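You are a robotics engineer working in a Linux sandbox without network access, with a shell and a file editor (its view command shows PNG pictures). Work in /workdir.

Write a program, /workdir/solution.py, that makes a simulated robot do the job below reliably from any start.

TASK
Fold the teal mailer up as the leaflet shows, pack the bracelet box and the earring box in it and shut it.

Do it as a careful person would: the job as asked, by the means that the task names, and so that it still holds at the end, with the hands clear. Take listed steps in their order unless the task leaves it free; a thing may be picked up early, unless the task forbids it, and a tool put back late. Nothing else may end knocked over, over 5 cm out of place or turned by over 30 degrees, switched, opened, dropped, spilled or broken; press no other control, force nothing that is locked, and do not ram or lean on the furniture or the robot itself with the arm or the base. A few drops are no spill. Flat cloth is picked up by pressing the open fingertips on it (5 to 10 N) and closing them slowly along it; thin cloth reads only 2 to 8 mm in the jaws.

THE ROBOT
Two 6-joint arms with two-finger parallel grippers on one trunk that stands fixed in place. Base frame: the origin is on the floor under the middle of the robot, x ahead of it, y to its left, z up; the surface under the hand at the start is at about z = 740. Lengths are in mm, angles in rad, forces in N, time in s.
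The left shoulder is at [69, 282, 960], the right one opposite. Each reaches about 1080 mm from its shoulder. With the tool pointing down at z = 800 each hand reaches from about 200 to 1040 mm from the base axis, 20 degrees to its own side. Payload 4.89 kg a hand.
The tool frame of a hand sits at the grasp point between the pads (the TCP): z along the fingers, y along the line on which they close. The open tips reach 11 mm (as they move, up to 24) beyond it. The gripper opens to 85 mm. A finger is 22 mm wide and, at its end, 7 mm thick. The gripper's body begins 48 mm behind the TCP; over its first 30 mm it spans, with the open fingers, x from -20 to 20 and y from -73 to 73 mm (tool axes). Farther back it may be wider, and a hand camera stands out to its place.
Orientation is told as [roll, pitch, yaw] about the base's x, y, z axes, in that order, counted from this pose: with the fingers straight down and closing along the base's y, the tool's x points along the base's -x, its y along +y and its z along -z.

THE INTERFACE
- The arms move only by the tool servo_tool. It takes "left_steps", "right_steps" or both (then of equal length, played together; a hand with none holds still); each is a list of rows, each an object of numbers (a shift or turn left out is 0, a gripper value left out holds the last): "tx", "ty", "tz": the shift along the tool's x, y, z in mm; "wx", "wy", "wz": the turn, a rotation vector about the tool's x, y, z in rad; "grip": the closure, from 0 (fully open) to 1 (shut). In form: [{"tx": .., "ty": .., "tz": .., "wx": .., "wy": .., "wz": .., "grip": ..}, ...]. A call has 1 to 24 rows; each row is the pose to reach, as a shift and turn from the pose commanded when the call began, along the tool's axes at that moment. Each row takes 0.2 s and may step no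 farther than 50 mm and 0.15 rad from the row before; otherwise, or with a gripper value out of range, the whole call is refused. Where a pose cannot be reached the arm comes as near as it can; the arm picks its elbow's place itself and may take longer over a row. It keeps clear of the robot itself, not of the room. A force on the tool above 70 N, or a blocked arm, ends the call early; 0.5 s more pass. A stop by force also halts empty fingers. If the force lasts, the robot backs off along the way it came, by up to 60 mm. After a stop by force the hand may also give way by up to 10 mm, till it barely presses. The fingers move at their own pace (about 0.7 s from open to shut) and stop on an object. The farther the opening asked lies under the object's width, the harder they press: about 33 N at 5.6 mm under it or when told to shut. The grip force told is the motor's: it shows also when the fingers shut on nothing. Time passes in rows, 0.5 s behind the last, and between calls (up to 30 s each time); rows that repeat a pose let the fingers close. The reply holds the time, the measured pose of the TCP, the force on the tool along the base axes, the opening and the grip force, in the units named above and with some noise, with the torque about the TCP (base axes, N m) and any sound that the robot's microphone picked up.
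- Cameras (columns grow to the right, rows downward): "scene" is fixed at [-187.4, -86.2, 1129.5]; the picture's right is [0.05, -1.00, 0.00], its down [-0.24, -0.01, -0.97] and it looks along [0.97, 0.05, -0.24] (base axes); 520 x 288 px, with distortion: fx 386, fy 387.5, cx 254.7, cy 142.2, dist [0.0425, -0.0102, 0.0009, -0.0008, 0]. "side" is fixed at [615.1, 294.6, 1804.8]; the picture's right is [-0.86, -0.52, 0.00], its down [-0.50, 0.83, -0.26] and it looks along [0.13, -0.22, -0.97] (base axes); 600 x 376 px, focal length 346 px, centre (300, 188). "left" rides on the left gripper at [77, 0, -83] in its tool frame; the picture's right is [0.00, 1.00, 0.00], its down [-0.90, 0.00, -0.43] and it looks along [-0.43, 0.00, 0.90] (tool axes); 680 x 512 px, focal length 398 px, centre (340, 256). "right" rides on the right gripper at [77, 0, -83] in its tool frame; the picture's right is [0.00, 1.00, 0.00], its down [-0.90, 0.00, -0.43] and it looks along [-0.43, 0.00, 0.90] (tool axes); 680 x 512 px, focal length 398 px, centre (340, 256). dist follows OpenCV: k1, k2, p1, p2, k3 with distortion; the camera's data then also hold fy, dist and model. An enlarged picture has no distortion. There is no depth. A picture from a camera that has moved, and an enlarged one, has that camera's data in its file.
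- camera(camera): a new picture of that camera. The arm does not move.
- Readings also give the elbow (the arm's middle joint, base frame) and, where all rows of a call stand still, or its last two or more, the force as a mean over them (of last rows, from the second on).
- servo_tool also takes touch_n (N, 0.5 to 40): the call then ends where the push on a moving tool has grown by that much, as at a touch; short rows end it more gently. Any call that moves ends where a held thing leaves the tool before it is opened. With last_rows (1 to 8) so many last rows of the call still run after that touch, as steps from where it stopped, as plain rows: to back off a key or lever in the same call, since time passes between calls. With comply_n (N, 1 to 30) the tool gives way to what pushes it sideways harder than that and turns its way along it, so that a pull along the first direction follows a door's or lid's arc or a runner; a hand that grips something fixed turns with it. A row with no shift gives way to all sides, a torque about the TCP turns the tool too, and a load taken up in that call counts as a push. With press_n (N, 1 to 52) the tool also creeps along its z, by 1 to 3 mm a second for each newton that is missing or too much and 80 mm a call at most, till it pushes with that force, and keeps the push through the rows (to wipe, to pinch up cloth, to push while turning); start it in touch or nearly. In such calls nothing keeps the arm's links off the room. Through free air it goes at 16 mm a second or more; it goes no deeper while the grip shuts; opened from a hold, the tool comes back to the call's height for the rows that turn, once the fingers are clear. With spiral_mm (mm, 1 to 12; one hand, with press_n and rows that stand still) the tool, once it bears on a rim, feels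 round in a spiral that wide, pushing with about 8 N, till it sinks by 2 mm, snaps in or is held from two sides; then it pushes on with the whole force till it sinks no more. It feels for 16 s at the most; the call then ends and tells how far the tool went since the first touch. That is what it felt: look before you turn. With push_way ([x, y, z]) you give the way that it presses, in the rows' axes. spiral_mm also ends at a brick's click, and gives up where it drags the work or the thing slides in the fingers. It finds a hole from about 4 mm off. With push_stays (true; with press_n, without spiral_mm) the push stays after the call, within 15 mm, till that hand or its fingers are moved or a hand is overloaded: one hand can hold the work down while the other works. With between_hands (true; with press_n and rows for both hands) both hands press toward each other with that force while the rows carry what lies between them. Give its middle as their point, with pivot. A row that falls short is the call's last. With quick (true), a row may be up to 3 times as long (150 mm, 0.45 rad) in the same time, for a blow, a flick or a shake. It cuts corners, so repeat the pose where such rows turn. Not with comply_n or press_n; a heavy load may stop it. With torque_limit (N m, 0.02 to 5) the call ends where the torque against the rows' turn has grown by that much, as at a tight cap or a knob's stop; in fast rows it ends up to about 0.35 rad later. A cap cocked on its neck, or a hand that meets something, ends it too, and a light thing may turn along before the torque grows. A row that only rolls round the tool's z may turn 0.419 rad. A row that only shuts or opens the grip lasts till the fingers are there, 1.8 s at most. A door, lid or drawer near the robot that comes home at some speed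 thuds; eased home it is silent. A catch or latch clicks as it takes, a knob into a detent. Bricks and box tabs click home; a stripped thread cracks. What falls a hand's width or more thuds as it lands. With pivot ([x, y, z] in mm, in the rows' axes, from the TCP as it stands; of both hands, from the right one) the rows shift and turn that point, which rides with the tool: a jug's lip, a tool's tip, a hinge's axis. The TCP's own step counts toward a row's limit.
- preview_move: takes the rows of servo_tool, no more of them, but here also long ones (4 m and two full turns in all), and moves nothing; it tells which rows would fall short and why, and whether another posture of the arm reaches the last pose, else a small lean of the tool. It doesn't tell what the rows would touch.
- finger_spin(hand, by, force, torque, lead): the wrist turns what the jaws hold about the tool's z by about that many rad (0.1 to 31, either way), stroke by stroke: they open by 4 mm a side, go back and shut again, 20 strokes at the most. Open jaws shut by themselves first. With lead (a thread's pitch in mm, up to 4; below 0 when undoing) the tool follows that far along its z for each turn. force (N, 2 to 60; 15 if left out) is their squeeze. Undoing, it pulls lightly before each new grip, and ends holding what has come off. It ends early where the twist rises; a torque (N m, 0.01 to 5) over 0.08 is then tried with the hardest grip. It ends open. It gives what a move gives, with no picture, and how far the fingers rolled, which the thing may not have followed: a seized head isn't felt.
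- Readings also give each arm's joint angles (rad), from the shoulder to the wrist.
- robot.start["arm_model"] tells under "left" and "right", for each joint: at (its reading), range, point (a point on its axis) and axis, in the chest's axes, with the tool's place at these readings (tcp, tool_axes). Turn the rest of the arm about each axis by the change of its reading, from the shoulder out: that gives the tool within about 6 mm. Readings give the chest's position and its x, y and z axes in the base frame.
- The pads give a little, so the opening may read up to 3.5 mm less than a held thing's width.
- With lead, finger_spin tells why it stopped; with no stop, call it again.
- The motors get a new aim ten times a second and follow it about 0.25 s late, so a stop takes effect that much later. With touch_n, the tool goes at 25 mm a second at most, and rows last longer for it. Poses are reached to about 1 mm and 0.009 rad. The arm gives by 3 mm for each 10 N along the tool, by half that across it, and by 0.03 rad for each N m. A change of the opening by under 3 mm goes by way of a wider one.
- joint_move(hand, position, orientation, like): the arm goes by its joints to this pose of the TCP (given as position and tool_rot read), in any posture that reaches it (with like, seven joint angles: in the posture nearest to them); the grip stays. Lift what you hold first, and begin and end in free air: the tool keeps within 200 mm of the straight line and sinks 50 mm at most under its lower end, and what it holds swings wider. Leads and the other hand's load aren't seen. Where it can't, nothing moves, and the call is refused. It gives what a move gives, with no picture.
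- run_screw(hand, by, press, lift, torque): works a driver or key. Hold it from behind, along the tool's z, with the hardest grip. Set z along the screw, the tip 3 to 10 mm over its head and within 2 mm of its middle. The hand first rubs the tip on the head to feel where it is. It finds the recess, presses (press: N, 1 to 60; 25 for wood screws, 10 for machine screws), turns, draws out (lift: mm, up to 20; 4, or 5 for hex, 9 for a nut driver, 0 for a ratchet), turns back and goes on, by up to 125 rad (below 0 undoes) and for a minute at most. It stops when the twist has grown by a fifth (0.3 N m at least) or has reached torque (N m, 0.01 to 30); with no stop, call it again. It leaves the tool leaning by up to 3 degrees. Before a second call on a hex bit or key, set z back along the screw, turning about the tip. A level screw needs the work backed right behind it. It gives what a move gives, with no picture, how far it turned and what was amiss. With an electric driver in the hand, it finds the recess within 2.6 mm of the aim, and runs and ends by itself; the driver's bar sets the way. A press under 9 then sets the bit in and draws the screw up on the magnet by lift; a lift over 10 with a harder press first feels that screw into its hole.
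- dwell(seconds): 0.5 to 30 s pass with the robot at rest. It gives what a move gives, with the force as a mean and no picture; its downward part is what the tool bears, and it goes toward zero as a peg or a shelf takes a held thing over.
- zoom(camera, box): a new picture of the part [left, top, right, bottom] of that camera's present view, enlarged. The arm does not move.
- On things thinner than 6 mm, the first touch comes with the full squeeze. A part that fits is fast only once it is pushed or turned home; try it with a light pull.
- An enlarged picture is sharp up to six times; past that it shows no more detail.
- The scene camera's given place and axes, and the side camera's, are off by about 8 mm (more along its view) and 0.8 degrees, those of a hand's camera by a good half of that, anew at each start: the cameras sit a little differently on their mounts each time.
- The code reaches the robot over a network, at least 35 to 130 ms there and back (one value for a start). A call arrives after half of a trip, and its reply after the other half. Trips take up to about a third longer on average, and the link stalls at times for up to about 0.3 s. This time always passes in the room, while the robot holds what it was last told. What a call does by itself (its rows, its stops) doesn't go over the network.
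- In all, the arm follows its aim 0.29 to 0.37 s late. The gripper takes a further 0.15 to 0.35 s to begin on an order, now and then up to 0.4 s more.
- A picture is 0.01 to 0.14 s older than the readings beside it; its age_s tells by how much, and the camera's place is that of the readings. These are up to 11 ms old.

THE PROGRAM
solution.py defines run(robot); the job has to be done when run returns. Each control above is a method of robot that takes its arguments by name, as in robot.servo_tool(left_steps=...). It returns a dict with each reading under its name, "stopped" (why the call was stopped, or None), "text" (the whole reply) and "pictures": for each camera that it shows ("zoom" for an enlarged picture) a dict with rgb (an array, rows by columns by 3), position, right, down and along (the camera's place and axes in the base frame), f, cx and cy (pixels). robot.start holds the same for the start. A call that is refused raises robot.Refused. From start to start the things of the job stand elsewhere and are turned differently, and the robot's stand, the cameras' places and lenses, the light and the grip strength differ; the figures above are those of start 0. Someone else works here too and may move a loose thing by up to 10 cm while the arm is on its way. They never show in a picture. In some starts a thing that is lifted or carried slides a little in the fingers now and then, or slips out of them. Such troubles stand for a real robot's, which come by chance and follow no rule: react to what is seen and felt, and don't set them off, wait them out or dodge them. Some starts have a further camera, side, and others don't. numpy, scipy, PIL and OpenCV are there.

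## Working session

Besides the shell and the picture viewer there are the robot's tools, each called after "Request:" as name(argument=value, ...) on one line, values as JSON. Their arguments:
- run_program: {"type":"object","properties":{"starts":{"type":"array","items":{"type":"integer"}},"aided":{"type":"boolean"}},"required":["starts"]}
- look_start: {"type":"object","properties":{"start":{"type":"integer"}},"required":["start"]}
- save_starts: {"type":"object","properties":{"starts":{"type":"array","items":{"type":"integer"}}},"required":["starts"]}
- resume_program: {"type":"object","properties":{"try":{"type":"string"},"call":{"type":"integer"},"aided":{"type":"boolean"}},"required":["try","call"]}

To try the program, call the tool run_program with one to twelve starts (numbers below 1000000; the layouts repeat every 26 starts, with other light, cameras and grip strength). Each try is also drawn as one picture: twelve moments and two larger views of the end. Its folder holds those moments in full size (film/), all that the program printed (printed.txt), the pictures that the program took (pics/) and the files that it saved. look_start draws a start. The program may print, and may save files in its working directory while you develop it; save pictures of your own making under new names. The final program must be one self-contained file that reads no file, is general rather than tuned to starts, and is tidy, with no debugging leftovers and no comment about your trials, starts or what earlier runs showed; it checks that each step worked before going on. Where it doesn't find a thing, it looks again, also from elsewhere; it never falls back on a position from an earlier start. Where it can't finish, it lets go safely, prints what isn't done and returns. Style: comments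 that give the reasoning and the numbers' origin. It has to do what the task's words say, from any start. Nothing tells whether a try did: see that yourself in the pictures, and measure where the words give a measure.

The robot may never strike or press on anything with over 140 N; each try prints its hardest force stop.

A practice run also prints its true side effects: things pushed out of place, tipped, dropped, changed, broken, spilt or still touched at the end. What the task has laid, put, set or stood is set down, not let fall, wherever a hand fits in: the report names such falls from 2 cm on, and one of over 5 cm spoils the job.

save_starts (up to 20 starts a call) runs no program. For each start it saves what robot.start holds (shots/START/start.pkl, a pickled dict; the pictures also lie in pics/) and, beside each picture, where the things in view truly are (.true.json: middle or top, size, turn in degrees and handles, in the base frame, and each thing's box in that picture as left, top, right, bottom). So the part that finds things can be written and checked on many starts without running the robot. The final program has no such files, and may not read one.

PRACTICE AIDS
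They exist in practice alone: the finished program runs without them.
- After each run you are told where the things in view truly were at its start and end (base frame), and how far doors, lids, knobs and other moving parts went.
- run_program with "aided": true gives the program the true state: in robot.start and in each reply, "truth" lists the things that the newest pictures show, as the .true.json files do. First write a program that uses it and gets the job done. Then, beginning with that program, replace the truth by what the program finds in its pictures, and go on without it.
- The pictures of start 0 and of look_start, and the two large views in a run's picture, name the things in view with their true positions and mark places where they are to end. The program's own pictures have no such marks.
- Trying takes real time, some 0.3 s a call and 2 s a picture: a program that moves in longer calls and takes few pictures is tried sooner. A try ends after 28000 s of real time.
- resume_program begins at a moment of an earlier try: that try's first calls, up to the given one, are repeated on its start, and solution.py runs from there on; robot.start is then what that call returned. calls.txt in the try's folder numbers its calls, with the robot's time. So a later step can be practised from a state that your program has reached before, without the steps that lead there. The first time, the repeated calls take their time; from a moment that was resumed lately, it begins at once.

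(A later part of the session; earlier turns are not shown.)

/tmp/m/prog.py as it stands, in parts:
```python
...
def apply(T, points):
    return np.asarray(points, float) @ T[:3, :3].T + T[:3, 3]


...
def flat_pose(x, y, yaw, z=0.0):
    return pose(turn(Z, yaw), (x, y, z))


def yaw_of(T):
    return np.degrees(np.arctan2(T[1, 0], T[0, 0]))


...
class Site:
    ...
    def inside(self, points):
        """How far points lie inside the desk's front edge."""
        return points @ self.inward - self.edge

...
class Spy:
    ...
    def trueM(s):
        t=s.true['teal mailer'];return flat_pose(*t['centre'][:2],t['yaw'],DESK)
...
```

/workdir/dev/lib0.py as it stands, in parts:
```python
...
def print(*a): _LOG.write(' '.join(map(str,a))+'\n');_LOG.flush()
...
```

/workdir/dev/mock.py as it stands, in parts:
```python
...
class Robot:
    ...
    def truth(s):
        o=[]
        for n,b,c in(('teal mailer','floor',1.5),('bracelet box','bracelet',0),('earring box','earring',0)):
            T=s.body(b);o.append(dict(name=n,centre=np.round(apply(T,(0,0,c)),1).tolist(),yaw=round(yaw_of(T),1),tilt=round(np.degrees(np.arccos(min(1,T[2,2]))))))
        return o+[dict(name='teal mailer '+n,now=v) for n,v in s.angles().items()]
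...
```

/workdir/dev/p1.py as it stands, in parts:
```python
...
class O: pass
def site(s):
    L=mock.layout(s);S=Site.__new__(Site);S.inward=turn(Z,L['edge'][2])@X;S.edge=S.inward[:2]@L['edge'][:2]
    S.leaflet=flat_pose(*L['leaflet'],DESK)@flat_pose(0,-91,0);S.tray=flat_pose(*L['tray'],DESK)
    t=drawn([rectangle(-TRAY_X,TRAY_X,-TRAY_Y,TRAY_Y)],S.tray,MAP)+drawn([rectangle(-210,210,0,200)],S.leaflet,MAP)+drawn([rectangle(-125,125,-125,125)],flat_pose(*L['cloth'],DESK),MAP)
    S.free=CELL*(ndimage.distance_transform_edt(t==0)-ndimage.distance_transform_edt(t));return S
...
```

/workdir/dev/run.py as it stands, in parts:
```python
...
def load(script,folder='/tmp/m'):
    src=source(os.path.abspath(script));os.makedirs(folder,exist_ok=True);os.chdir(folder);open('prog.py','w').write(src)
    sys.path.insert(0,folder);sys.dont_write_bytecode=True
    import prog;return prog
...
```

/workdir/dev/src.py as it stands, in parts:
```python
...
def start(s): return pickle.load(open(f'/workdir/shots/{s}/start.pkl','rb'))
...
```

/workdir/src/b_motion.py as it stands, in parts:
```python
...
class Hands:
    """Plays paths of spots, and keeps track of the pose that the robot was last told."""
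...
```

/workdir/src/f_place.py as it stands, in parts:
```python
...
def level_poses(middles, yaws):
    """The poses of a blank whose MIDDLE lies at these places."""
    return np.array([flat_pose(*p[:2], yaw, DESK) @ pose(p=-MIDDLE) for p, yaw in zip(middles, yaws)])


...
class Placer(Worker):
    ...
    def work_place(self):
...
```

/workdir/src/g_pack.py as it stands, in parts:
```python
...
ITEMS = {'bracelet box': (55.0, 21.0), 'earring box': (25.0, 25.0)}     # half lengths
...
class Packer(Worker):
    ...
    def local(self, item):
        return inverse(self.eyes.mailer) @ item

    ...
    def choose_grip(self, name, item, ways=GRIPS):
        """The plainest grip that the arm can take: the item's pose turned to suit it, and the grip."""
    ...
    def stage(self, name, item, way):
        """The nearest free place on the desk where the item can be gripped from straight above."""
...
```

View /workdir/runs/029_start11/film.png

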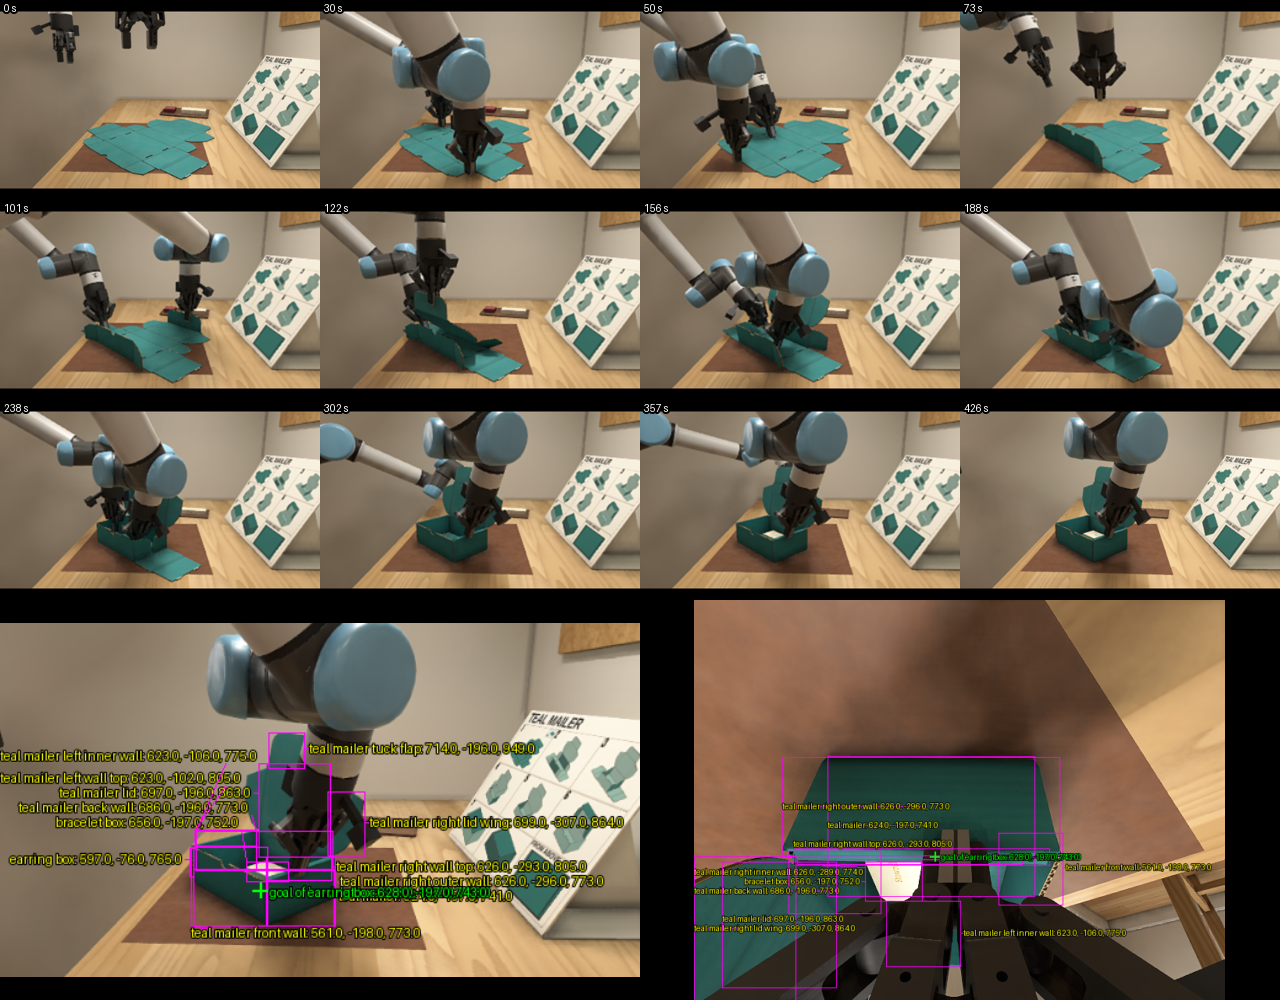

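```bash
cd /workdir; for s in 27 30 33 32; do echo == $s; grep -B4 -A5 "roll_over.*70 N" runs/029_start$s/log.txt | cut -c1-170; done
```

```text
== 27
[129] side_up 262.6s/551 l45N R(244.4,-0.9,8.8) | Ri=22 Rt=1 Ro=0 
[130] side_up 268.2s/561 l43N R(111.4,-0.3,81.2) | Ri=25 Rt=3 Ro=79 RBe=89 
[131] bear 269.3s/564 L(-29.9,-10.4,6.1)F(-1,2,37) | 
[132] roll_over 273.3s/571 l37N R(84.6,-1.7,17.5)w32.0F(-2,0,1) | Ri=56 Ro=89 Rt=98 RFe=90 
[133] roll_over 274.5s/574 l7N R(93.9,-1.5,16.6)w10.3F(-10,1,2) | Ri=109 Rt=69  stopped in row 3 (left hand): the force on the tool passed its limit at 70 N (the readings
[134] roll_over 276.6s/578 L(-25.2,-8.6,8.1) R(94.5,-0.6,16.5)w9.3F(3,-1,7) | teal(607,-104,741,-90,0) Ri=107 Rt=73 
[135] roll_over 278.0s/581 R(94.4,-0.7,11.8)w9.3F(5,0,17) | Ri=100 Rt=80  heard: click, click
[136] roll_over 279.7s/584 R(95.0,-2.0,93.2)w23.4 | teal(605,-103,741,-90,0) 
[137] look 283.3s/588 L(-120.4,-64.3,178.9) R(131.1,-62.9,180.6) | 
   look 0.87 moved 7.4 err(-0.2,0.5,-0.3) 
== 30
[128] side_up 255.6s/541 l45N R(243.3,-2.2,10.3)F(-0,1,-2) | teal(439,234,741,-96,0) Ri=24 Rt=1 
[129] side_up 261.1s/551 l46N R(110.0,-1.4,81.5)F(2,-1,1) | Ri=27 Rt=3 Ro=79 
[130] bear 262.2s/553 L(-29.9,-10.5,6.1)F(-0,-1,37) | 
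[131] roll_over 266.2s/562 l38N R(84.5,-1.0,17.0)w32.0F(-1,0,2) | Ri=56 Ro=89 Rt=98 RBe=90 
[132] roll_over 267.3s/564 R(95.1,-1.7,16.8)w10.4F(-7,1,-1) | teal(440,238,741,-96,0) Ri=109 Rt=69  stopped in row 3 (left hand): the force on the tool passed its limit a
[133] roll_over 269.5s/568 L(-26.3,-12.0,11.0) R(95.1,-0.5,16.4)w9.1F(2,-1,10) | Rt=71 
[134] roll_over 270.8s/571 R(95.2,-1.4,15.2)w9.4F(3,-3,22) | Ri=99 Rt=81  heard: click, click
[135] roll_over 272.1s/573 R(94.2,-2.1,91.9)w23.4 | 
[136] look 274.8s/576 L(-120.2,-64.3,180.4) R(129.5,-63.6,181.8) | 
   look 0.86 moved 5.0 err(-0.2,0.4,-0.2) LBe=85/90
== 33
[176] side_up 346.8s/769 l43N R(244.4,-0.6,10.3) | Ri=24 Rt=1 
[177] side_up 352.3s/783 l43N R(111.4,-1.4,82.9) | Ri=26 Rt=3 Ro=78 
[178] bear 353.4s/786 L(-28.8,-9.8,6.2)F(-1,-1,36) | 
[179] roll_over 357.3s/795 l35N R(85.1,-2.1,17.5)w32.1F(-1,0,2) | Ri=56 Ro=89 Rt=98 RBe=90 
[180] roll_over 358.4s/798 l7N R(95.3,-1.3,16.8)w9.1F(-7,2,-0) | teal(638,-117,741,-102,0) Ri=109 Rt=71  stopped in row 3 (left hand): the force on the tool passed its li
[181] roll_over 360.4s/803 L(-24.8,-9.6,9.6) R(95.3,-2.5,16.7)w9.1F(-0,-4,13) | 
[182] roll_over 361.8s/806 R(95.0,-2.5,16.3)w9.1F(2,-9,29) | Ri=107 Rt=73 
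[183] roll_over 363.0s/809 R(94.8,-2.3,15.6)w9.1F(3,-9,37) | Ri=100 Rt=81  heard: click, click
[184] roll_over 364.3s/812 R(94.1,-1.8,92.7)w24.4 | 
[185] look 367.9s/816 L(-120.0,-65.0,178.9) R(131.4,-68.0,181.2) | 
== 32
[135] bear 266.5s/546 L(-28.4,-9.1,6.2)F(-1,-2,38) | 
[136] roll_over 270.4s/554 l38N R(84.8,0.7,16.2)w32.5F(-2,-0,2) | Ri=57 Ro=89 Rt=98 
[137] roll_over 272.4s/559 l35N R(94.6,0.8,15.7)w11.3F(-3,-2,5) | teal(633,-229,741,-90,0) Ri=109 Rt=69 
[138] roll_over 273.7s/562 l35N R(95.4,1.8,12.1)w9.6F(1,-3,12) | Ri=100 Rt=80  heard: click, click
[139] roll_over 274.9s/564 R(94.8,2.0,51.4)w24.0F(0,-2,1) |  stopped in row 3 (left hand): the force on the tool passed its limit at 70 N (the readings are from after the
[140] roll_over 277.4s/568 L(-30.5,-10.9,6.3)F(-4,-1,38) R(95.2,-4.1,95.5)w24.0 | 
[141] look 281.1s/573 L(-122.9,-68.5,178.2) R(126.4,-67.4,180.1) | 
   look 0.90 moved 3.9 err(-0.4,0.4,-0.3) 
--- stage 7
[144] hold 284.2s/579 R(101.1,-16.7,63.9)F(0,0,28) | 
```

```bash
cd /workdir; for d in runs/028_* runs/029_*; do echo "${d#runs/}"; grep "roll_over" $d/log.txt | grep -E "w(8|9|10|11)\.[0-9]" | sed -E 's/^\[[0-9]+\] roll_over [0-9.s\/]+ //; s/ [lr][0-9]+N//; s/^[lr][0-9]+N //; s/teal\([^)]*\)//; s/stopped in.*/STOP/; s/heard: click, click/CC/; s/heard: click/C/' | tr '\n' ';' | cut -c1-620; echo; done
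```

```text
028_start11
L(-95.0,-0.4,15.3)w9.2F(-1,-2,5) | Li=109 Lt=71 ;L(-94.8,-0.2,12.7)w9.2F(-4,-2,15) | Li=100 Lt=80  CC;R(94.7,-0.5,16.3)w9.6F(-1,-2,6) | Ri=109 Rt=71 ;R(94.7,-0.3,14.3)w9.6F(4,-4,18) | Ri=100 Rt=80  CC;

028_start14

028_start2
L(-94.5,-1.4,16.2)w10.5F(4,-2,9) |  Li=110 Lt=69 ;L(-94.9,-0.8,10.8)w9.2F(-0,0,10) | Li=99 Lt=81  CC;R(95.2,-2.3,16.2)w9.5F(1,-1,5) | Ri=106 Rt=75 ;R(94.9,-2.0,12.7)w9.5F(5,-1,12) | Ri=99 Rt=81  CC;

028_start25
L(-95.5,-1.0,17.1)w9.1F(-2,-2,5) | Li=109 Lt=72 ;L(-95.2,-0.6,14.8)w9.1F(-3,-5,19) | Li=100 Lt=80  CC;R(94.9,-0.3,16.2)w8.9F(1,-2,5) | Ri=109 Rt=71 ;R(94.8,-0.1,14.5)w8.9F(4,-5,18) | Ri=100 Rt=80  CC;

029_start11
L(-94.9,-0.3,15.5)w9.3F(1,-2,5) | Li=109 Lt=71 ;L(-95.0,-0.1,14.2)w9.3F(-4,-4,17) | Li=100 Lt=81  CC;R(95.1,1.4,16.9)w9.9F(-1,0,7) | Ri=109 Rt=71 ;R(94.9,1.8,13.6)w9.9F(3,-1,15) | Ri=99 Rt=81  CC;

029_start14
L(-94.5,-2.2,15.4)w9.2F(-2,-2,5) |  Li=109 Lt=71 LBe=90 ;L(-94.7,-1.9,14.7)w9.2F(-7,-6,21) | Li=104 Lt=76 ;L(-94.4,-1.4,11.4)w9.2F(-8,-6,25) | Li=100 Lt=80  CC;R(94.7,-0.3,15.6)w9.3F(2,-1,7) | Ri=108 Rt=72 ;R(94.6,-0.2,15.5)w9.3F(5,-3,23) | ;R(94.8,-0.2,14.8)w9.3F(6,-7,32) | Ri=101 Rt=80  CC;

029_start26
L(-94.8,-1.0,15.3)w9.4F(-0,-1,5) | Li=109 Lt=71 ;L(-94.9,-0.2,11.9)w9.4F(-3,-3,13) | Li=100 Lt=80  CC;R(95.2,-0.7,16.1)w9.6F(3,-2,6) | Ri=109 Rt=72 ;R(95.1,-0.3,11.7)w9.6F(5,-1,13) | Ri=100 Rt=80  CC;

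029_start27
L(-95.1,-0.8,15.0)w9.1F(-2,-1,5) | Li=110 Lt=71 LBe=90 ;L(-94.9,-0.4,13.3)w9.1F(-4,-3,14) | Li=100 Lt=80  CC;R(93.9,-1.5,16.6)w10.3F(-10,1,2) | Ri=109 Rt=69  STOP;L(-25.2,-8.6,8.1) R(94.5,-0.6,16.5)w9.3F(3,-1,7) |  Ri=107 Rt=73 ;R(94.4,-0.7,11.8)w9.3F(5,0,17) | Ri=100 Rt=80  CC;

029_start29
L(-95.0,-2.4,15.7)w9.4F(3,-2,5) |  Li=109 Lt=71 ;L(-95.0,-2.3,15.6)w9.4F(-4,-9,25) | ;L(-95.0,-1.4,13.1)w9.4F(-3,-10,31) | Li=100 Lt=80  CC;R(95.2,-1.9,15.7)w9.5F(2,-1,6) | Ri=108 Rt=72 ;R(95.2,-1.9,15.6)w9.5F(8,-5,23) | ;R(95.1,-1.8,14.6)w9.5F(10,-7,30) | Ri=101 Rt=80  CC;

029_start30
L(-94.9,0.1,17.1)w9.2F(-0,-3,10) |  Li=109 Lt=71 LBe=90 ;L(-94.9,0.6,14.0)w9.2F(-5,-6,22) | Li=100 Lt=80  CC;R(95.1,-1.7,16.8)w10.4F(-7,1,-1) |  Ri=109 Rt=69  STOP;L(-26.3,-12.0,11.0) R(95.1,-0.5,16.4)w9.1F(2,-1,10) | Rt=71 ;R(95.2,-1.4,15.2)w9.4F(3,-3,22) | Ri=99 Rt=81  CC;

029_start31
L(-94.9,-0.0,15.3)w9.4F(-2,-1,5) |  Li=109 Lt=71 ;L(-95.0,-0.2,14.3)w9.4F(-6,-5,18) | Li=101 Lt=80  CC;R(94.9,-0.4,15.7)w9.6F(1,-3,5) |  Ri=110 Rt=70 RFe=90 ;R(94.3,-0.3,13.8)w9.6F(3,-4,19) | Ri=100 Rt=81  CC;

029_start32
L(-94.2,-3.6,14.9)w11.7F(-1,-2,5) | Li=109 Lt=69 ;L(-94.2,-3.7,14.8)w11.7F(-8,-5,18) | ;L(-94.9,-2.0,7.8)w9.8F(-9,-1,14) | Li=100 Lt=80  CC;R(94.6,0.8,15.7)w11.3F(-3,-2,5) |  Ri=109 Rt=69 ;R(95.4,1.8,12.1)w9.6F(1,-3,12) | Ri=100 Rt=80  CC;

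029_start33
L(-95.5,-1.2,16.2)w9.0F(-1,-3,5) | Li=108 Lt=72 ;L(-95.5,-1.1,16.1)w9.0F(-4,-5,19) | ;L(-95.4,-1.1,16.0)w9.0F(-4,-9,30) | ;L(-95.4,-1.8,14.7)w9.3F(-3,-0,1) | ;L(-95.4,-1.8,14.7)w9.3F(-4,-4,14) | ;L(-95.3,-1.2,12.6)w9.3F(-5,-5,20) | Lt=80 LBe=90  CC;R(95.3,-1.3,16.8)w9.1F(-7,2,-0) |  Ri=109 Rt=71  STOP;L(-24.8,-9.6,9.6) R(95.3,-2.5,16.7)w9.1F(-0,-4,13) | ;R(95.0,-2.5,16.3)w9.1F(2,-9,29) | Ri=107 Rt=73 ;R(94.8,-2.3,15.6)w9.1F(3,-9,37) | Ri=100 Rt=81  CC;

029_start34
L(-94.9,-1.0,15.8)w9.2F(2,-3,6) |  Li=109 Lt=71 ;L(-94.9,-0.6,12.3)w9.2F(-4,-1,16) | Li=100 Lt=81  CC;R(94.7,-0.7,15.2)w9.7F(-2,-1,6) |  Ri=109 Rt=71 ;R(94.9,-0.3,12.1)w9.7F(1,-1,13) | Ri=100 Rt=80  CC;

029_start36
L(-94.6,0.4,16.7)w9.2F(-2,-1,5) |  Li=109 Lt=71 ;L(-95.3,1.0,14.8)w9.2F(-8,-6,16) | Li=101 Lt=80  CC;R(95.1,-0.0,16.1)w9.2F(-1,-2,5) | Ri=109 Rt=71 ;R(95.0,0.2,14.6)w9.2F(3,-5,17) | Ri=100 Rt=81  CC;

029_start38
L(-95.5,-0.7,14.2)w9.2 | Li=111 Lt=69 ;L(-95.5,-0.7,14.2)w9.2F(-5,-8,13) | ;L(-95.4,-0.7,14.1)w9.2F(-6,-8,25) | ;L(-94.8,-0.0,15.3)w9.0F(-4,-2,4) | Li=114 Lo=90 Lt=66 ;L(-94.8,-0.0,15.3)w9.0F(-7,-7,17) | ;L(-94.7,0.1,15.2)w9.0F(-5,-10,29) | ;L(-95.3,-0.9,14.7)w9.0F(-3,-1,0) | Li=116 Lt=64 ;L(-95.3,-0.8,14.7)w9.0F(-5,-3,15) | ;L(-95.3,-0.7,14.6)w9.0F(-5,-7,25) | ;
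```

```bash
cd /workdir; cat dev/p1.py dev/p3.py dev/src.py dev/ed.py dev/run.py dev/v6.py; wc -l dev/mock.py; nproc
```

```text
from src import *
import mock
R=pickle.load(open('/tmp/m/rec.pkl','rb'))
class O: pass
def site(s):
    L=mock.layout(s);S=Site.__new__(Site);S.inward=turn(Z,L['edge'][2])@X;S.edge=S.inward[:2]@L['edge'][:2]
    S.leaflet=flat_pose(*L['leaflet'],DESK)@flat_pose(0,-91,0);S.tray=flat_pose(*L['tray'],DESK)
    t=drawn([rectangle(-TRAY_X,TRAY_X,-TRAY_Y,TRAY_Y)],S.tray,MAP)+drawn([rectangle(-210,210,0,200)],S.leaflet,MAP)+drawn([rectangle(-125,125,-125,125)],flat_pose(*L['cloth'],DESK),MAP)
    S.free=CELL*(ndimage.distance_transform_edt(t==0)-ndimage.distance_transform_edt(t));return S
if __name__=='__main__':
  for s in range(26):
    r=O();r.start=start(s);H=Hands(r);E=O();E.mailer=trueM(s);S=site(s);P=Placer(H,E,S);t0=time.time()
    try:
        m,y=P.work_place();G=level_poses([m],[y]);T={h:G[0]@R[h] for h in HANDS}
        full=[f(h).min() for h in HANDS for f in(lambda h:H.arms[h].margin(T[h])+10,lambda h:S.off_leaflet(H.arms[h].balls(T[h])))]+[H.apart(T).min()]
        print(s,np.int32([*G[0][:2,3],y]),end=' ')
        ro=P.route(m,y);c=S.room(spread_out(ro,RIM_POINTS)).min(1);print('room',int(c[0]),int(c.min()),end=' ')
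        while len(ro)>1:
            c,n=P.best_cage(ro);E.mailer=ro[n-1];ro=P.route(m,y) if n<61 else [];print(''.join('LR'[a>0]+b[0] for a,b,_ in c.values()),n,end=' ')
    except Failed as e: print(s,e,end='')
    print(round(time.time()-t0,1))
from p1 import *
for s,n in ((11,'bracelet box'),(12,'earring box'),(20,'bracelet box')):
    r=O();r.start=start(s);H=Hands(r);E=O();E.mailer=trueM(s);S=site(s);m,y=Placer(H,E,S).work_place();E.mailer=level_poses([m],[y])[0];t=truth(s)[n];I=flat_pose(*t['centre'][:2],t['yaw'],744)
    print(s,E.mailer[:2,3],S.leaflet[:2,3],yaw_of(S.leaflet),apply(inverse(S.leaflet),I[:3,3]))
    for h in HANDS:
      arm=H.arms[h];res=[]
      for lean in range(0,75,5):
        best=[]
        for across in (0,10,-10):
         for skew in (0,20,-20,30,-30):
          for back in (0,38) if n[0]=='b' else (0,12):
           for yaw in range(0,360,180 if n[0]=='b' else 90):
            sp=carried(I@flat_pose(0,0,yaw),grip(n,lean,across,skew,back));T=tool_pose(sp)[None]
            a,b=arm.margin(T)[0],S.off_leaflet(arm.balls(T))[0];best.append((int(min(a,b)),int(a),int(b),lean,across,skew,back))
        if lean>=30: print(h,max(best),end=' ')
      print()
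import glob,sys,pickle,json,time
for _f in sorted(glob.glob('/workdir/src/[a-z]_*.py')): exec(compile(open(_f).read(),_f,'exec'))
np.set_printoptions(precision=1,suppress=True,linewidth=220)
def truth(s):
    T={}
    for f in glob.glob(f'/workdir/shots/{s%26}/pics/*.true.json'):
        for t in json.load(open(f))['things']: T[t['name']]=t
    return T
def start(s): return pickle.load(open(f'/workdir/shots/{s}/start.pkl','rb'))
def pic(f): return dict(json.load(open(f[:-4]+'.json')),rgb=cv2.imread(f)[...,::-1])
def grid(ims,cols,out='/workdir/dev/a.png'):
    ims=[np.uint8(np.clip(i,0,255))[...,::-1] for i in ims]
    while len(ims)%cols: ims.append(ims[0]*0)
    cv2.imwrite(out,np.vstack([np.hstack(ims[i:i+cols]) for i in range(0,len(ims),cols)]))
def views(d,first=1):
    return [View(pic(f),f.split('_')[-1][:-4]) for f in sorted(glob.glob(d+'/pics/*t.png')) if int(f.split('/')[-1][:3])>=first]
CEN={'front wall':(0,-93),'back wall':(0,93),'lid':(0,184.3),'tuck flap':(0,272)}
for _h,_s in SIDE.items(): CEN.update({f'{_h} {n}':(_s*x,y) for n,(x,y) in {'outer wall':(129.7,0),'wall top':(164.6,0),'inner wall':(198.7,0),'front ear':(122.2,-92),'back ear':(122.2,92),'lid wing':(110.3,185.5)}.items()})
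def trueM(s):
    T=truth(s);t=T['teal mailer'];A=[(0,0,0),(0,4,0)];B=[t['centre'][:2],T['teal mailer inside']['top'][:2]]
    for n,c in CEN.items():
        if 'teal mailer '+n in T: A.append((*c,0));B.append(T['teal mailer '+n]['centre'][:2])
    r=least_squares(lambda p:(apply(flat_pose(*p),A)[:,:2]-B).ravel(),[*B[0],t['yaw']],loss='soft_l1');return flat_pose(*r.x,DESK)
def survey(d):
    V=views(d)[:6];M0,q=search_blank(V);er={h:np.zeros(8) for h in HANDS}
    M,a,q2=fit_outline(V,M0,{},(30,20,10,5,3,3),er);return V,M,er,q2
def looks(d):
    P=[(f,json.load(open(f[:-4]+'.json'))) for f in sorted(glob.glob(d+'/pics/*t.png'))];i=0
    for l in open(d+'/looks.txt'):
        L=json.loads(l);V=[]
        for h,p in zip(L['hands'],L['pos']):
            while np.abs(np.array(P[i][1]['position'])-p).max()>.11 or h not in P[i][0]: i+=1
            V.append(View(pic(P[i][0]),h,np.array(L['errors'][h])));V[-1].file=P[i][0];i+=1
        L['M']=np.array(L['M']);yield L,V
def sub(p,*pairs):
    p='/workdir/'+p;s=open(p).read()
    for x in pairs:
        if len(x)==3:
            assert s.count(x[0])==1,(p,x[0],s.count(x[0]));a=s.index(x[0]);b=s.index(x[1],a) if x[1] else len(s);s=s[:a]+x[2]+s[b:]
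        else:
            assert s.count(x[0])==1,(p,x[0],s.count(x[0]));s=s.replace(*x)
    open(p,'w').write(s)
"""run.py script.py [start] [from_stage] : runs src + script in the mock, with checkpoints per stage."""
import sys,os,glob,time,pickle
sys.path.insert(0,'/workdir/dev')
import mock
def source(script):
    return ''.join(open(f).read() for f in sorted(glob.glob('/workdir/src/[a-z]_*.py')))+open('/workdir/dev/devkit.py').read()+open(script).read()
def load(script,folder='/tmp/m'):
    src=source(os.path.abspath(script));os.makedirs(folder,exist_ok=True);os.chdir(folder);open('prog.py','w').write(src)
    sys.path.insert(0,folder);sys.dont_write_bytecode=True
    import prog;return prog
if __name__=='__main__':
    P=load(sys.argv[1]);k0=int(sys.argv[2]) if len(sys.argv)>2 else 0;k1=int(sys.argv[3]) if len(sys.argv)>3 else 99
    r=pickle.load(open(f'ck{k0}.pkl','rb')) if k0 else mock.Robot(**P.MOCK)
    if k0: r.start.update(r.reply())
    t=time.time();t0=r.d.time
    def mark(k): r._f=r.film;pickle.dump(r,open(f'ck{k}.pkl','wb'))
    try: P.run(r,k0,k1,mark)
    except Exception as e:
        import traceback;traceback.print_exc(limit=-3)
    pickle.dump(r,open('last.pkl','wb'))
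    print(open('log.txt').read());print(f'{time.time()-t:.0f}s real, sim {t0:.0f}..{r.d.time:.0f}s, peak {r.peak:.0f}N')
from src import *
def items(d):
    P=[(f,json.load(open(f[:-4]+'.json'))) for f in sorted(glob.glob(d+'/pics/*left.png'))];i=0
    for l in open(d+'/items.txt'):
        L=json.loads(l)
        while np.abs(np.array(P[i][1]['position'])-L['pos']).max()>.11: i+=1
        v=View(pic(P[i][0]),'left',np.array(L['err']));v.file=P[i][0];yield L,v
if __name__=='__main__':
    ims=[]
    for d,ks in(('027_start9',(0,1,3,4,5,6)),('027_start25',(1,4,5,6)),('027_start11',(0,1))):
        I=list(items('/workdir/runs/'+d));ims+=[cv2.resize(I[k][1].rgb,None,fx=.6,fy=.6,interpolation=cv2.INTER_AREA) for k in ks]
    grid(ims,4)
285 dev/mock.py
2
```

```bash
cd /workdir/dev; cat > p4.py <<'E'
from p1 import *
import os
def setup(s):
    r=O();r.start=start(s);H=Hands(r);E=O();E.mailer=trueM(s);S=site(s)
    f=f'/tmp/m/wp{s}.npy'
    if not os.path.exists(f): m,y=Placer(H,E,S).work_place();np.save(f,level_poses([m],[y])[0])
    E.mailer=np.load(f);return H,E,S,Packer(H,E,S)
def item(s,n): t=truth(s)[n];return flat_pose(*t['centre'][:2],t['yaw'],744)
if __name__=='__main__':
  for s in range(26):
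    H,E,S,P=setup(s)
    print(s,np.int32([*E.mailer[:2,3],yaw_of(E.mailer)]),'inside',np.int32(S.inside(apply(E.mailer,[(-235,-25,0),(-190,-25,0),(-160,-25,0),(-235,40,0)]))),end=' ')
    for n in ITEMS:
        I=item(s,n);T,w=P.choose_grip(n,I);print(np.int32(P.local(I)[:2,3]),w if w is None or any(w) else '',end=' ')
        if w and any(w):
            try: print(np.int32(P.stage(n,T,w)[:2,3]),end=' ')
            except Failed: print('NOSTAGE',end=' ')
    print()
E
python p4.py
```

```text
0 [595 -53 -99] inside [ 5 31 49 58] [-391  195]  [-297  251]  
1 [ 602 -110  -91] inside [-19  11  32  27] [-219  403] (30, 0, 0, 0) [-237  177] [-306  335] (0, 0, 0, 12) [-456  331] 
2 [420 247 -98] inside [123 116 112 187] [-403   59]  [-396  -50]  
3 [463 193 -98] inside [119 113 109 184] [-525   -8]  [-427   39]  
4 [437 232 -98] inside [142 136 132 207] [-486   40]  [-414  123]  
5 [ 516 -181  -88] inside [-39  -6  15   5] [-159  462] (40, 10, -20, 12) [-287  366] [-75 392] (20, 0, 0, 0) [-227  321] 
6 [ 627 -222  -90] inside [-29   1  23  15] [-285  357] (30, 0, 0, 12) [-260  207] [-390  323] (10, 0, 0, 0) [-290  198] 
7 [ 614 -170  -86] inside [-36  -2  19   7] [-232  450] (30, 0, 0, 30) [-246  201] [-234  340] (10, 0, 0, 0) [-216  214] 
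8 [ 596 -105  -91] inside [-29   1  22  18] [-270  302]  [-374  338]  
9 [ 614 -206  -90] inside [-12  19  40  33] [-298  310] (10, 0, 0, 0) [-248  160] [-338  412] (40, 0, 0, 0) NOSTAGE 
10 [ 605 -113  -93] inside [-16  13  33  31] [-295  340] (0, 10, 0, 0) [-285  165] [-402  366] (10, 0, 0, 0) NOSTAGE 
11 [ 621 -195  -90] inside [-4 27 48 41] [-89 419] (55, 0, 20, 46) [-264  244] [-181  359] (30, 0, 0, 12) [-281  259] 
12 [ 618 -161  -91] inside [-28   2  23  18] [-342  373] (30, 0, 0, 0) [-287  224] [-245  426] (55, 0, 10, 12) [-240  251] 
13 [ 551 -288  -90] inside [ 5 37 58 51] [-316  416] (20, 0, 0, 12) [-291  166] [-306  307]  
14 [595 -65 -99] inside [ 8 34 51 61] [-211  301] (10, 0, 0, 0) [-231  120] [-315  265]  
15 [500 140 -96] inside [152 147 144 217] [-455  -23]  [-526   61]  
16 [ 534 -140  -90] inside [-55 -23  -2  -9] [-252  234]  [-162  297]  
17 [586 -42 -96] inside [-18   9  28  32] [-237  404] (30, 0, -20, 12) [-350  291] [-146  342] (10, 0, 0, 12) [-232  206] 
18 [590 -44 -99] inside [-10  16  33  42] [-196  365] (30, 0, 0, 0) [-237  155] [-289  305] (0, 0, 0, 12) [-408  259] 
19 [ 535 -209  -90] inside [-30   1  22  15] [-55 434] (40, 0, 0, 30) [-255  309] [-135  359] (20, 0, 0, 0) [-235  284] 
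20 [ 604 -104  -96] inside [-19   8  26  30] [-206  425] (48, 0, 10, 30) [-233  221] [-299  366] (20, 0, 0, 12) [-387  256] 
21 [562 -86 -91] inside [-28   2  22  18] [-367  322]  [-267  369] (0, 0, 0, 12) [-262  194] 
22 [443 200 -99] inside [203 195 190 267] [-400  -26]  [-500   20]  
23 [ 625  -73 -104] inside [ 1 24 39 57] [-262  261] (-10, 0, 0, 0) [-273  103] [-259  371] (40, 0, -10, 0) NOSTAGE 
24 [ 537 -194  -90] inside [-17  14  35  28] [-172  336] (-10, 0, 0, 0) [-322  361] [-131  438] (40, 0, -20, 0) [-431  388] 
25 [586 -63 -93] inside [-21   8  28  27] [-368  367] (0, 5, 0, 0) [-335  219] [-260  382] (-20, 0, 0, 0) [-252  232] 
```

```bash
cd /workdir; sed -n 188,194p runs/029_start11/calls.txt | cut -c1-150; grep -n "stage [789]" -B2 runs/029_start11/log.txt | cut -c1-150; cat dev/L.sh; sed -n 1,140p dev/mock.py | cut -c1-260
```

```text
188 400.1 s servo_tool
189 404.3 s servo_tool
190 405.6 s servo_tool
191 408.1 s servo_tool
192 408.2 s camera
193 410.1 s servo_tool
194 410.2 s camera
132-[138] look 285.2s/580 L(-123.7,-67.1,178.8) R(126.4,-63.1,180.0) | teal(624,-199,741,-89,0) 
133-   look 0.97 moved 1.3 err(-0.1,-0.1,0.4) 
134:--- stage 7
--
155-[161] travel 339.4s/700 L(-69.4,-42.0,170.7)w85.3 r44N | 
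156-   item brac err(-0.5,0.8,1.0)
157:--- stage 8
158-[163] push_back 346.4s/716 L(1.2,-0.5,9.8)w64.4F(1,-1,-1) r43N | brac(655,-198,753,-88,0) 
159-[164] push_back 347.9s/719 L(1.5,-11.3,96.1)w64.4 r43N | 
160:--- stage 9
#!/bin/bash
cd /workdir; date +%T; d=$(ls -d runs/* | tail -1); echo $d; cat $d/log.txt
"""Local stand-in for the robot + mailer (development only)."""
import sys,pickle,json,glob,time,copy
sys.path.insert(0,'/workdir/src')
import mujoco
from a_geometry import *
from scipy.spatial import ConvexHull
R0=np.diag([-1.,1.,-1.])
def quat(R): x,y,z,w=Rotation.from_matrix(R).as_quat(); return np.array([w,x,y,z])
def fm(v,s=1e-3): return ' '.join(f'{x*s:.6f}' for x in np.ravel(v))
SH={'front wall':'F','back wall':'B','lid':'lid','tuck flap':'tuck','left front ear':'LFe','right front ear':'RFe','left back ear':'LBe','right back ear':'RBe','left outer wall':'Lo','left wall top':'Lt','left inner wall':'Li','right outer wall':'Ro','right wa
LEN={'front wall':190,'back wall':190,'lid':174,'tuck flap':164,'ear':57,'outer wall':123,'wall top':117,'inner wall':117,'lid wing':110}
def clen(n): return [v for k,v in LEN.items() if n.endswith(k)][0]
def ext(w): return 11+np.sqrt(57.5**2-(w/2-5.6)**2)-44.1
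K=5000.;C=130.
def layout(s):
    T={}
    for f in glob.glob(f'/workdir/shots/{s%26}/pics/*.true.json'):
        for t in json.load(open(f))['things']: T[t['name']]=t
    d=pickle.load(open(f'/workdir/shots/{s%26}/start.pkl','rb'))
    L=dict(start=d)
    for k,n in(('mailer','teal mailer'),('bracelet','bracelet box'),('earring','earring box')): L[k]=(*T[n]['centre'][:2],T[n]['yaw'])
    b,e=np.array(L['bracelet'][:2]),np.array(L['earring'][:2])
    L['tray']=(*(b+(e-b)*.364),L['earring'][2])
    try: L.update(json.load(open('/workdir/dev/layouts.json'))[str(s%26)])
    except Exception: L.update(edge=(0,0,0),leaflet=(3000,0,0),cloth=(3000,0,0))
    return L
def build(L,mu):
    A=[];rgb='0.2 0.6 0.55 1'
    def body(n):
        par,pt,ax,o=PANELS[n];i=n.replace(' ','_')
        V=np.r_[o-[0,0,1.45],o+[0,0,1.45]]
        A.append(f'<mesh name="{i}" vertex="{fm(V)}"/>')
        s=f'<body name="{i}"'+(f' pos="{fm([*L["mailer"][:2],740])}" euler="0 0 {L["mailer"][2]}"><freejoint/>' if par is None else f'><joint name="{i}" pos="{fm(pt)}" axis="{fm(ax,1)}" range="-178 178" stiffness="1" damping="{clen(n)*2e-5}" armature="{clen(n)
        sh=f'type="mesh" mesh="{i}"' if n.endswith(('ear','wing','inner wall','flap')) else f'type="box" pos="{fm((V.max(0)+V.min(0))/2)}" size="{fm((V.max(0)-V.min(0))/2)}"'
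        for k,p,z in(('inner wall',(np.sign(pt[0])*215,0,1.5),(13.1,50,1.4)),('flap',(0,285,1.5),(55,15.1,1.4))):
            if n.endswith(k): s+=f'<geom name="{i}+" type="box" pos="{fm(p)}" size="{fm(z)}" density="1" rgba="{rgb}" friction="{mu}" contype="0" conaffinity="6"/>'
        if n=='floor':
            sh=f'type="box" pos="0 0 .0015" size=".089 .0615 .00145"'
            for k in(1,-1):
                for j,(p,z) in enumerate((((96,0),(2.2,61.5)),((91.3,0),(2.4,19.6)),((91.3,53.4),(2.4,8)),((91.3,-53.4),(2.4,8)))): s+=f'<geom name="floor{k}{j}" type="box" pos="{fm([k*p[0],p[1],1.5])}" size="{fm([*z,1.45])}" density="170" rgba="{rgb}" frictio
        if n.endswith('inner wall'):
            for k in(1,-1): s+=f'<geom name="{i}tab{k}" type="box" pos="{fm([np.sign(pt[0])*228,k*32.5,1.5])}" size="{fm([4,11.5,1.4])}" density="1" rgba="{rgb}" friction="{mu}" contype="1" conaffinity="7"/>'
        s+=f'<geom name="{i}" {sh} density="170" rgba="{rgb}" friction="{mu}" contype="1" conaffinity="7"/>'
        return s+''.join(body(k) for k,v in PANELS.items() if v[0]==n)+'</body>'
    B=body('floor')
    for h,ct in(('left',2),('right',4)):
        g=f'contype="{ct}" conaffinity="0" rgba=".12 .12 .12 1" friction=".56" mass="0.01"'
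        B+=f'<body name="{h}" gravcomp="1"><inertial pos="0 0 0" mass="1" diaginertia=".01 .01 .01"/>'
        for a in 'xyz': B+=f'<joint name="{h}{a}" type="slide" axis="{fm(np.eye(3)["xyz".index(a)],1)}" stiffness="{K}" damping="{C}"/>'
        B+=f'<joint name="{h}r" type="ball" stiffness="30" damping="1.1"/>'
        B+=f'<geom name="{h}_palm" type="box" size=".02 .0375 .015" pos="0 0 -.077" {g}/><geom name="{h}_body" type="cylinder" size=".0385 .1" pos="0 0 -.186" {g}/>'
        B+=f'<geom name="{h}_cam" type="box" size=".021 .021 .012" pos=".082 0 -.0955" euler="0 -25.5 0" {g}/><geom name="{h}_mount" type="box" size=".025 .015 .004" pos=".06 0 -.115" {g}/>'
        for s in(1,-1):
            V=[(x,s*y,z) for x in(-13,13) for y,z in((3,-37.5),(10,-37.5),(30.5,-49),(28,-56),(3,-50))]
            A.append(f'<mesh name="{h}f{s}" vertex="{fm(V)}"/>')
            B+=f'<geom name="{h}_link{s}" type="box" size=".0195 .005 .031" pos="0 .01 0" euler="5 0 0" {g}/><geom name="{h}_coup{s}" type="box" size=".011 .006 .029" pos="0 .01 0" euler="5 0 0" {g}/>'
            B+=f'<body name="{h}p{s}" gravcomp="1"><joint name="{h}y{s}" type="slide" axis="0 {s} 0" stiffness="12000" damping="100" armature=".3"/><joint name="{h}z{s}" type="slide" axis="0 0 1" stiffness="20000" damping="150" armature=".3"/><geom name="{h}_p
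        B+='</body>'
    for n,sz,m,c in(('bracelet',(55,21,9.5),.06,'.9 .87 .75 1'),('earring',(25,25,9.5),.03,'.5 .08 .15 1')):
        B+=f'<body name="{n}" pos="{fm([*L[n][:2],753.6])}" euler="0 0 {L[n][2]}"><freejoint/><geom name="{n}" type="box" size="{fm(sz)}" mass="{m}" rgba="{c}" friction=".4" contype="1" conaffinity="7"/></body>'
    g='rgba=".35 .2 .13 1" friction=".4" contype="1" conaffinity="7"'
    B+=f'<body pos="{fm([*L["tray"][:2],740])}" euler="0 0 {L["tray"][2]}"><geom name="tray" type="box" size=".0625 .1075 .002" pos="0 0 .002" {g}/>'+''.join(f'<geom name="tray{k}{s}" type="box" size="{sz}" pos="{fm(np.array(p)*[s,s,1])}" {g}/>' for s in(1,-1)
    B+=f'<body pos="{fm([*L["leaflet"][:2],740])}" euler="0 0 {L["leaflet"][2]}"><geom name="leaflet" type="box" size=".21 .002 .15" pos="0 -.022 .131" euler="-30 0 0" rgba=".95 .93 .88 1" contype="1" conaffinity="7"/></body>'
    B+=f'<geom name="cloth" type="box" size=".125 .125 .001" pos="{fm([*L["cloth"][:2],741])}" euler="0 0 {L["cloth"][2]}" rgba=".5 .35 .6 1" contype="1" conaffinity="7"/>'
    B+=f'<body pos="{fm([*L["edge"][:2],740])}" euler="0 0 {L["edge"][2]}"><geom name="desk" type="box" size=".8 1.3 .02" pos=".8 0 -.02" rgba=".85 .68 .45 1" friction=".42" priority="1" contype="1" conaffinity="7"/></body>'
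    return f'<mujoco><option timestep="0.00166667" integrator="implicitfast" cone="elliptic" impratio="50"><flag midphase="disable" multiccd="enable"/></option><default><geom solref="0.005 1" solimp=".99 .9995 .0005"/></default><asset>{"".join(A)}</asset><worl
def capsules(arm,T):
    s=arm.solve(T);n=s['across']*np.sign(arm.aside);W=s['wrist'];P=W-100*s['link'];z=T[:3,2]
    return [('upper',arm.base+138*n,s['elbow']+138*n,58),('fore',s['elbow']+7*n,P-127*n,45),('w1',P-160*n,P,42),('w2',P-25*s['link'],W,42),('w3',W-25*z,W+110*z,41),
            ('cam',apply(T,(82,0,-96)),apply(T,(50,0,-115)),27),('grip',apply(T,(0,38,-66)),apply(T,(0,-38,-66)),24),('fing',apply(T,(0,0,-60)),apply(T,(0,0,12)),13)]
def segdist(a,b,c,d):
    t=np.linspace(0,1,14)[:,None];p=a+(b-a)*t;u=d-c
    k=np.clip((p-c)@u/(u@u),0,1)[:,None];return np.linalg.norm(p-c-k*u,axis=1).min()
def raster(tris,cols,cam,W,H):
    Rm=np.array([cam['right'],cam['down'],cam['along']]);P=(tris-cam['position'])@Rm.T
    N=np.cross(P[:,1]-P[:,0],P[:,2]-P[:,0]);N/=np.linalg.norm(N,axis=1,keepdims=True)+1e-12;D=(N*P[:,0]).sum(1)
    img=np.zeros((H,W,3),'f4');img[:]=(.45,.33,.22);zb=np.zeros((H,W),'f4')
    light=Rm@unit((-.3,.4,1));xs=((np.arange(W)+.5-cam['cx'])/cam['f']).astype('f4');ys=((np.arange(H)+.5-cam['cy'])/cam['f']).astype('f4')
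    for p,n,d,c in zip(P,N,D,cols):
        if d>=-1e-6 or p[:,2].max()<20: continue
        if p[:,2].min()<20:
            q=[]
            for i in range(3):
                a,b=p[i],p[(i+1)%3]
                if a[2]>=20:q.append(a)
                if (a[2]<20)!=(b[2]<20): q.append(a+(b-a)*(20-a[2])/(b[2]-a[2]))
            p=np.array(q)
        uv=p[:,:2]/p[:,2:];px=uv*cam['f']+(cam['cx'],cam['cy'])
        x0,y0=np.maximum(np.floor(px.min(0)),0).astype(int);x1,y1=np.minimum(np.ceil(px.max(0)),(W,H)).astype(int)
        if x1<=x0 or y1<=y0: continue
        x=xs[None,x0:x1];y=ys[y0:y1,None];iz=(n[0]*x+n[1]*y+n[2])/d;m=iz>zb[y0:y1,x0:x1]
        for i in range(len(uv)):
            a,b=uv[i],uv[(i+1)%len(uv)];m&=(b[0]-a[0])*(y-a[1])-(b[1]-a[1])*(x-a[0])<=1e-9
        zb[y0:y1,x0:x1][m]=iz[m];img[y0:y1,x0:x1][m]=c*(.65+.35*(n@light))
    return (img*255).clip(0,255).astype('u1'),zb
def hull_tris(V):
    h=ConvexHull(V);t=V[h.simplices];f=(np.cross(t[:,1]-t[:,0],t[:,2]-t[:,0])*h.equations[:,:3]).sum(1)<0;t[f]=t[f][:,::-1];return t
CYL=hull_tris(np.array([(cos(a),sin(a),z) for a in range(0,360,36) for z in(-1,1)],float))
BOX=hull_tris(np.array([(x,y,z) for x in(-1,1) for y in(-1,1) for z in(-1,1)],float))
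class Refused(Exception): pass
class Robot:
    Refused=Refused
    def __init__(s,start=11,seed=0,mu=.5,noise=1.,camerr=1.,**over):
        s.L=layout(start);s.L.update(over);s.rng=np.random.default_rng(seed);s.noise=noise
        s.m=m=mujoco.MjModel.from_xml_string(build(s.L,mu));s.d=d=mujoco.MjData(m)
        st=s.L['start'];s.arms={h:Arm(st['arm_model'][h],np.array(st['chest position'])) for h in HANDS}
        s.cmd={h:pose(R0,st[h+'_position']) for h in HANDS};s.aim=copy.deepcopy(s.cmd);s.fil=copy.deepcopy(s.cmd)
        s.bias={h:s.rng.normal(0,1,(3,4)) for h in HANDS}
        s.w={h:85. for h in HANDS};s.wcmd=dict(s.w);s.stay={};s._n=0
        s.names=[n for n in PANELS if n!='floor'];J=[m.joint(n.replace(' ','_')) for n in s.names]
        s.ji=np.array([j.id for j in J]);s.qi=np.array([j.qposadr[0] for j in J]);s.My=np.array([.24*clen(n)/190 for n in s.names])
        s.p=np.zeros(len(J));s.pf=np.zeros(len(J));s.pm=np.zeros(len(J));s.latched={};s.film=[];s.hits={};s.sounds=[];s.near=(1e9,);s.slack=1e9;s.peak=0
        s.adr={h:m.joint(h+'x').qposadr[0] for h in HANDS};s.vadr={h:m.joint(h+'x').dofadr[0] for h in HANDS}
        s.camerr={h:pose(Rotation.from_rotvec(s.rng.normal(0,.005*camerr,3)).as_matrix(),s.rng.normal(0,1,3)*[2.5,2.5,6]*camerr) for h in HANDS}
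        s.lastw={h:None for h in HANDS};s.sag={h:np.zeros(3) for h in HANDS}
        for h in HANDS: s.drive(h);a=s.adr[h];d.qpos[a:a+11]=m.qpos_spring[a:a+11]
        for i in range(10): s.tick()
        s.start=s.reply();s.start.update({k:st[k] for k in('arm_model','chest position','chest axes')})
        s.start['pictures']={c:s.picture(c) for c in('left','right','scene')}
    def drive(s,h):
        m=s.m;a=s.adr[h];T=s.fil[h];b=s.bias[h]
        m.qpos_spring[a:a+3]=(T[:3,3]+s.sag[h]+s.noise*.7*np.sin(b[:,:3]@T[:3,3]/40+b[:,3]*3))/1e3;q=np.zeros(4);mujoco.mju_mat2Quat(q,T[:3,:3].ravel());m.qpos_spring[a+3:a+7]=q
        w=max(0,s.width(h)) if s.lastw[h] is not None else s.w[h];e=ext(w)
        m.qpos_spring[a+7:a+11]=np.array([s.w[h]/2,e,s.w[h]/2,e])/1e3
        if s.lastw[h] is None or abs(w-s.lastw[h])>.2:
            s.lastw[h]=w;th=np.arcsin((w/2-5.6)/57.5);da=.699-th
            for k in(1,-1):
                for n,p,q in(('link',(13.2,-77.5),(w/2+7.6,e-44.5)),('coup',(30.6+31.5*np.cos(da)+4.1*np.sin(da),-83.5+31.5*np.sin(da)-4.1*np.cos(da)),(w/2+25.5,e-51))):
                    g=m.geom(f'{h}_{n}{k}');p=np.array(p);q=np.array(q);c=(p+q)/2;an=-np.arctan2(k*(q-p)[0],(q-p)[1])
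                    g.pos[:]=(0,k*c[0]/1e3,c[1]/1e3);g.quat[:]=(np.cos(an/2),np.sin(an/2),0,0)
    def width(s,h): a=s.adr[h];return (s.d.qpos[a+7]+s.d.qpos[a+9])*1e3
    def force(s,h): a=s.adr[h];v=s.vadr[h];return K*(s.d.qpos[a:a+3]-s.m.qpos_spring[a:a+3])+C*s.d.qvel[v:v+3]
    def cforce(s,h): i=s.m.body(h).id;return s.d.cfrc_ext[i:i+3,3:].sum(0)
    def body(s,n): b=s.d.body(n);return pose(b.xmat.reshape(3,3),b.xpos*1e3)
    def tick(s):
        m,d=s.m,s.d;dt=.02
        old={h:s.fil[h] for h in HANDS}
        for h in HANDS:
            if np.abs(s.fil[h]-s.aim[h]).max()>1e-5: s.fil[h]=blend(s.fil[h],s.aim[h],.2)
            F=s.cforce(h);s.sag[h]+=.2*(((s.arms[h].give(s.fil[h])-np.eye(3)*1e3/K)@F if F@F>.01 else 0)-s.sag[h])
```

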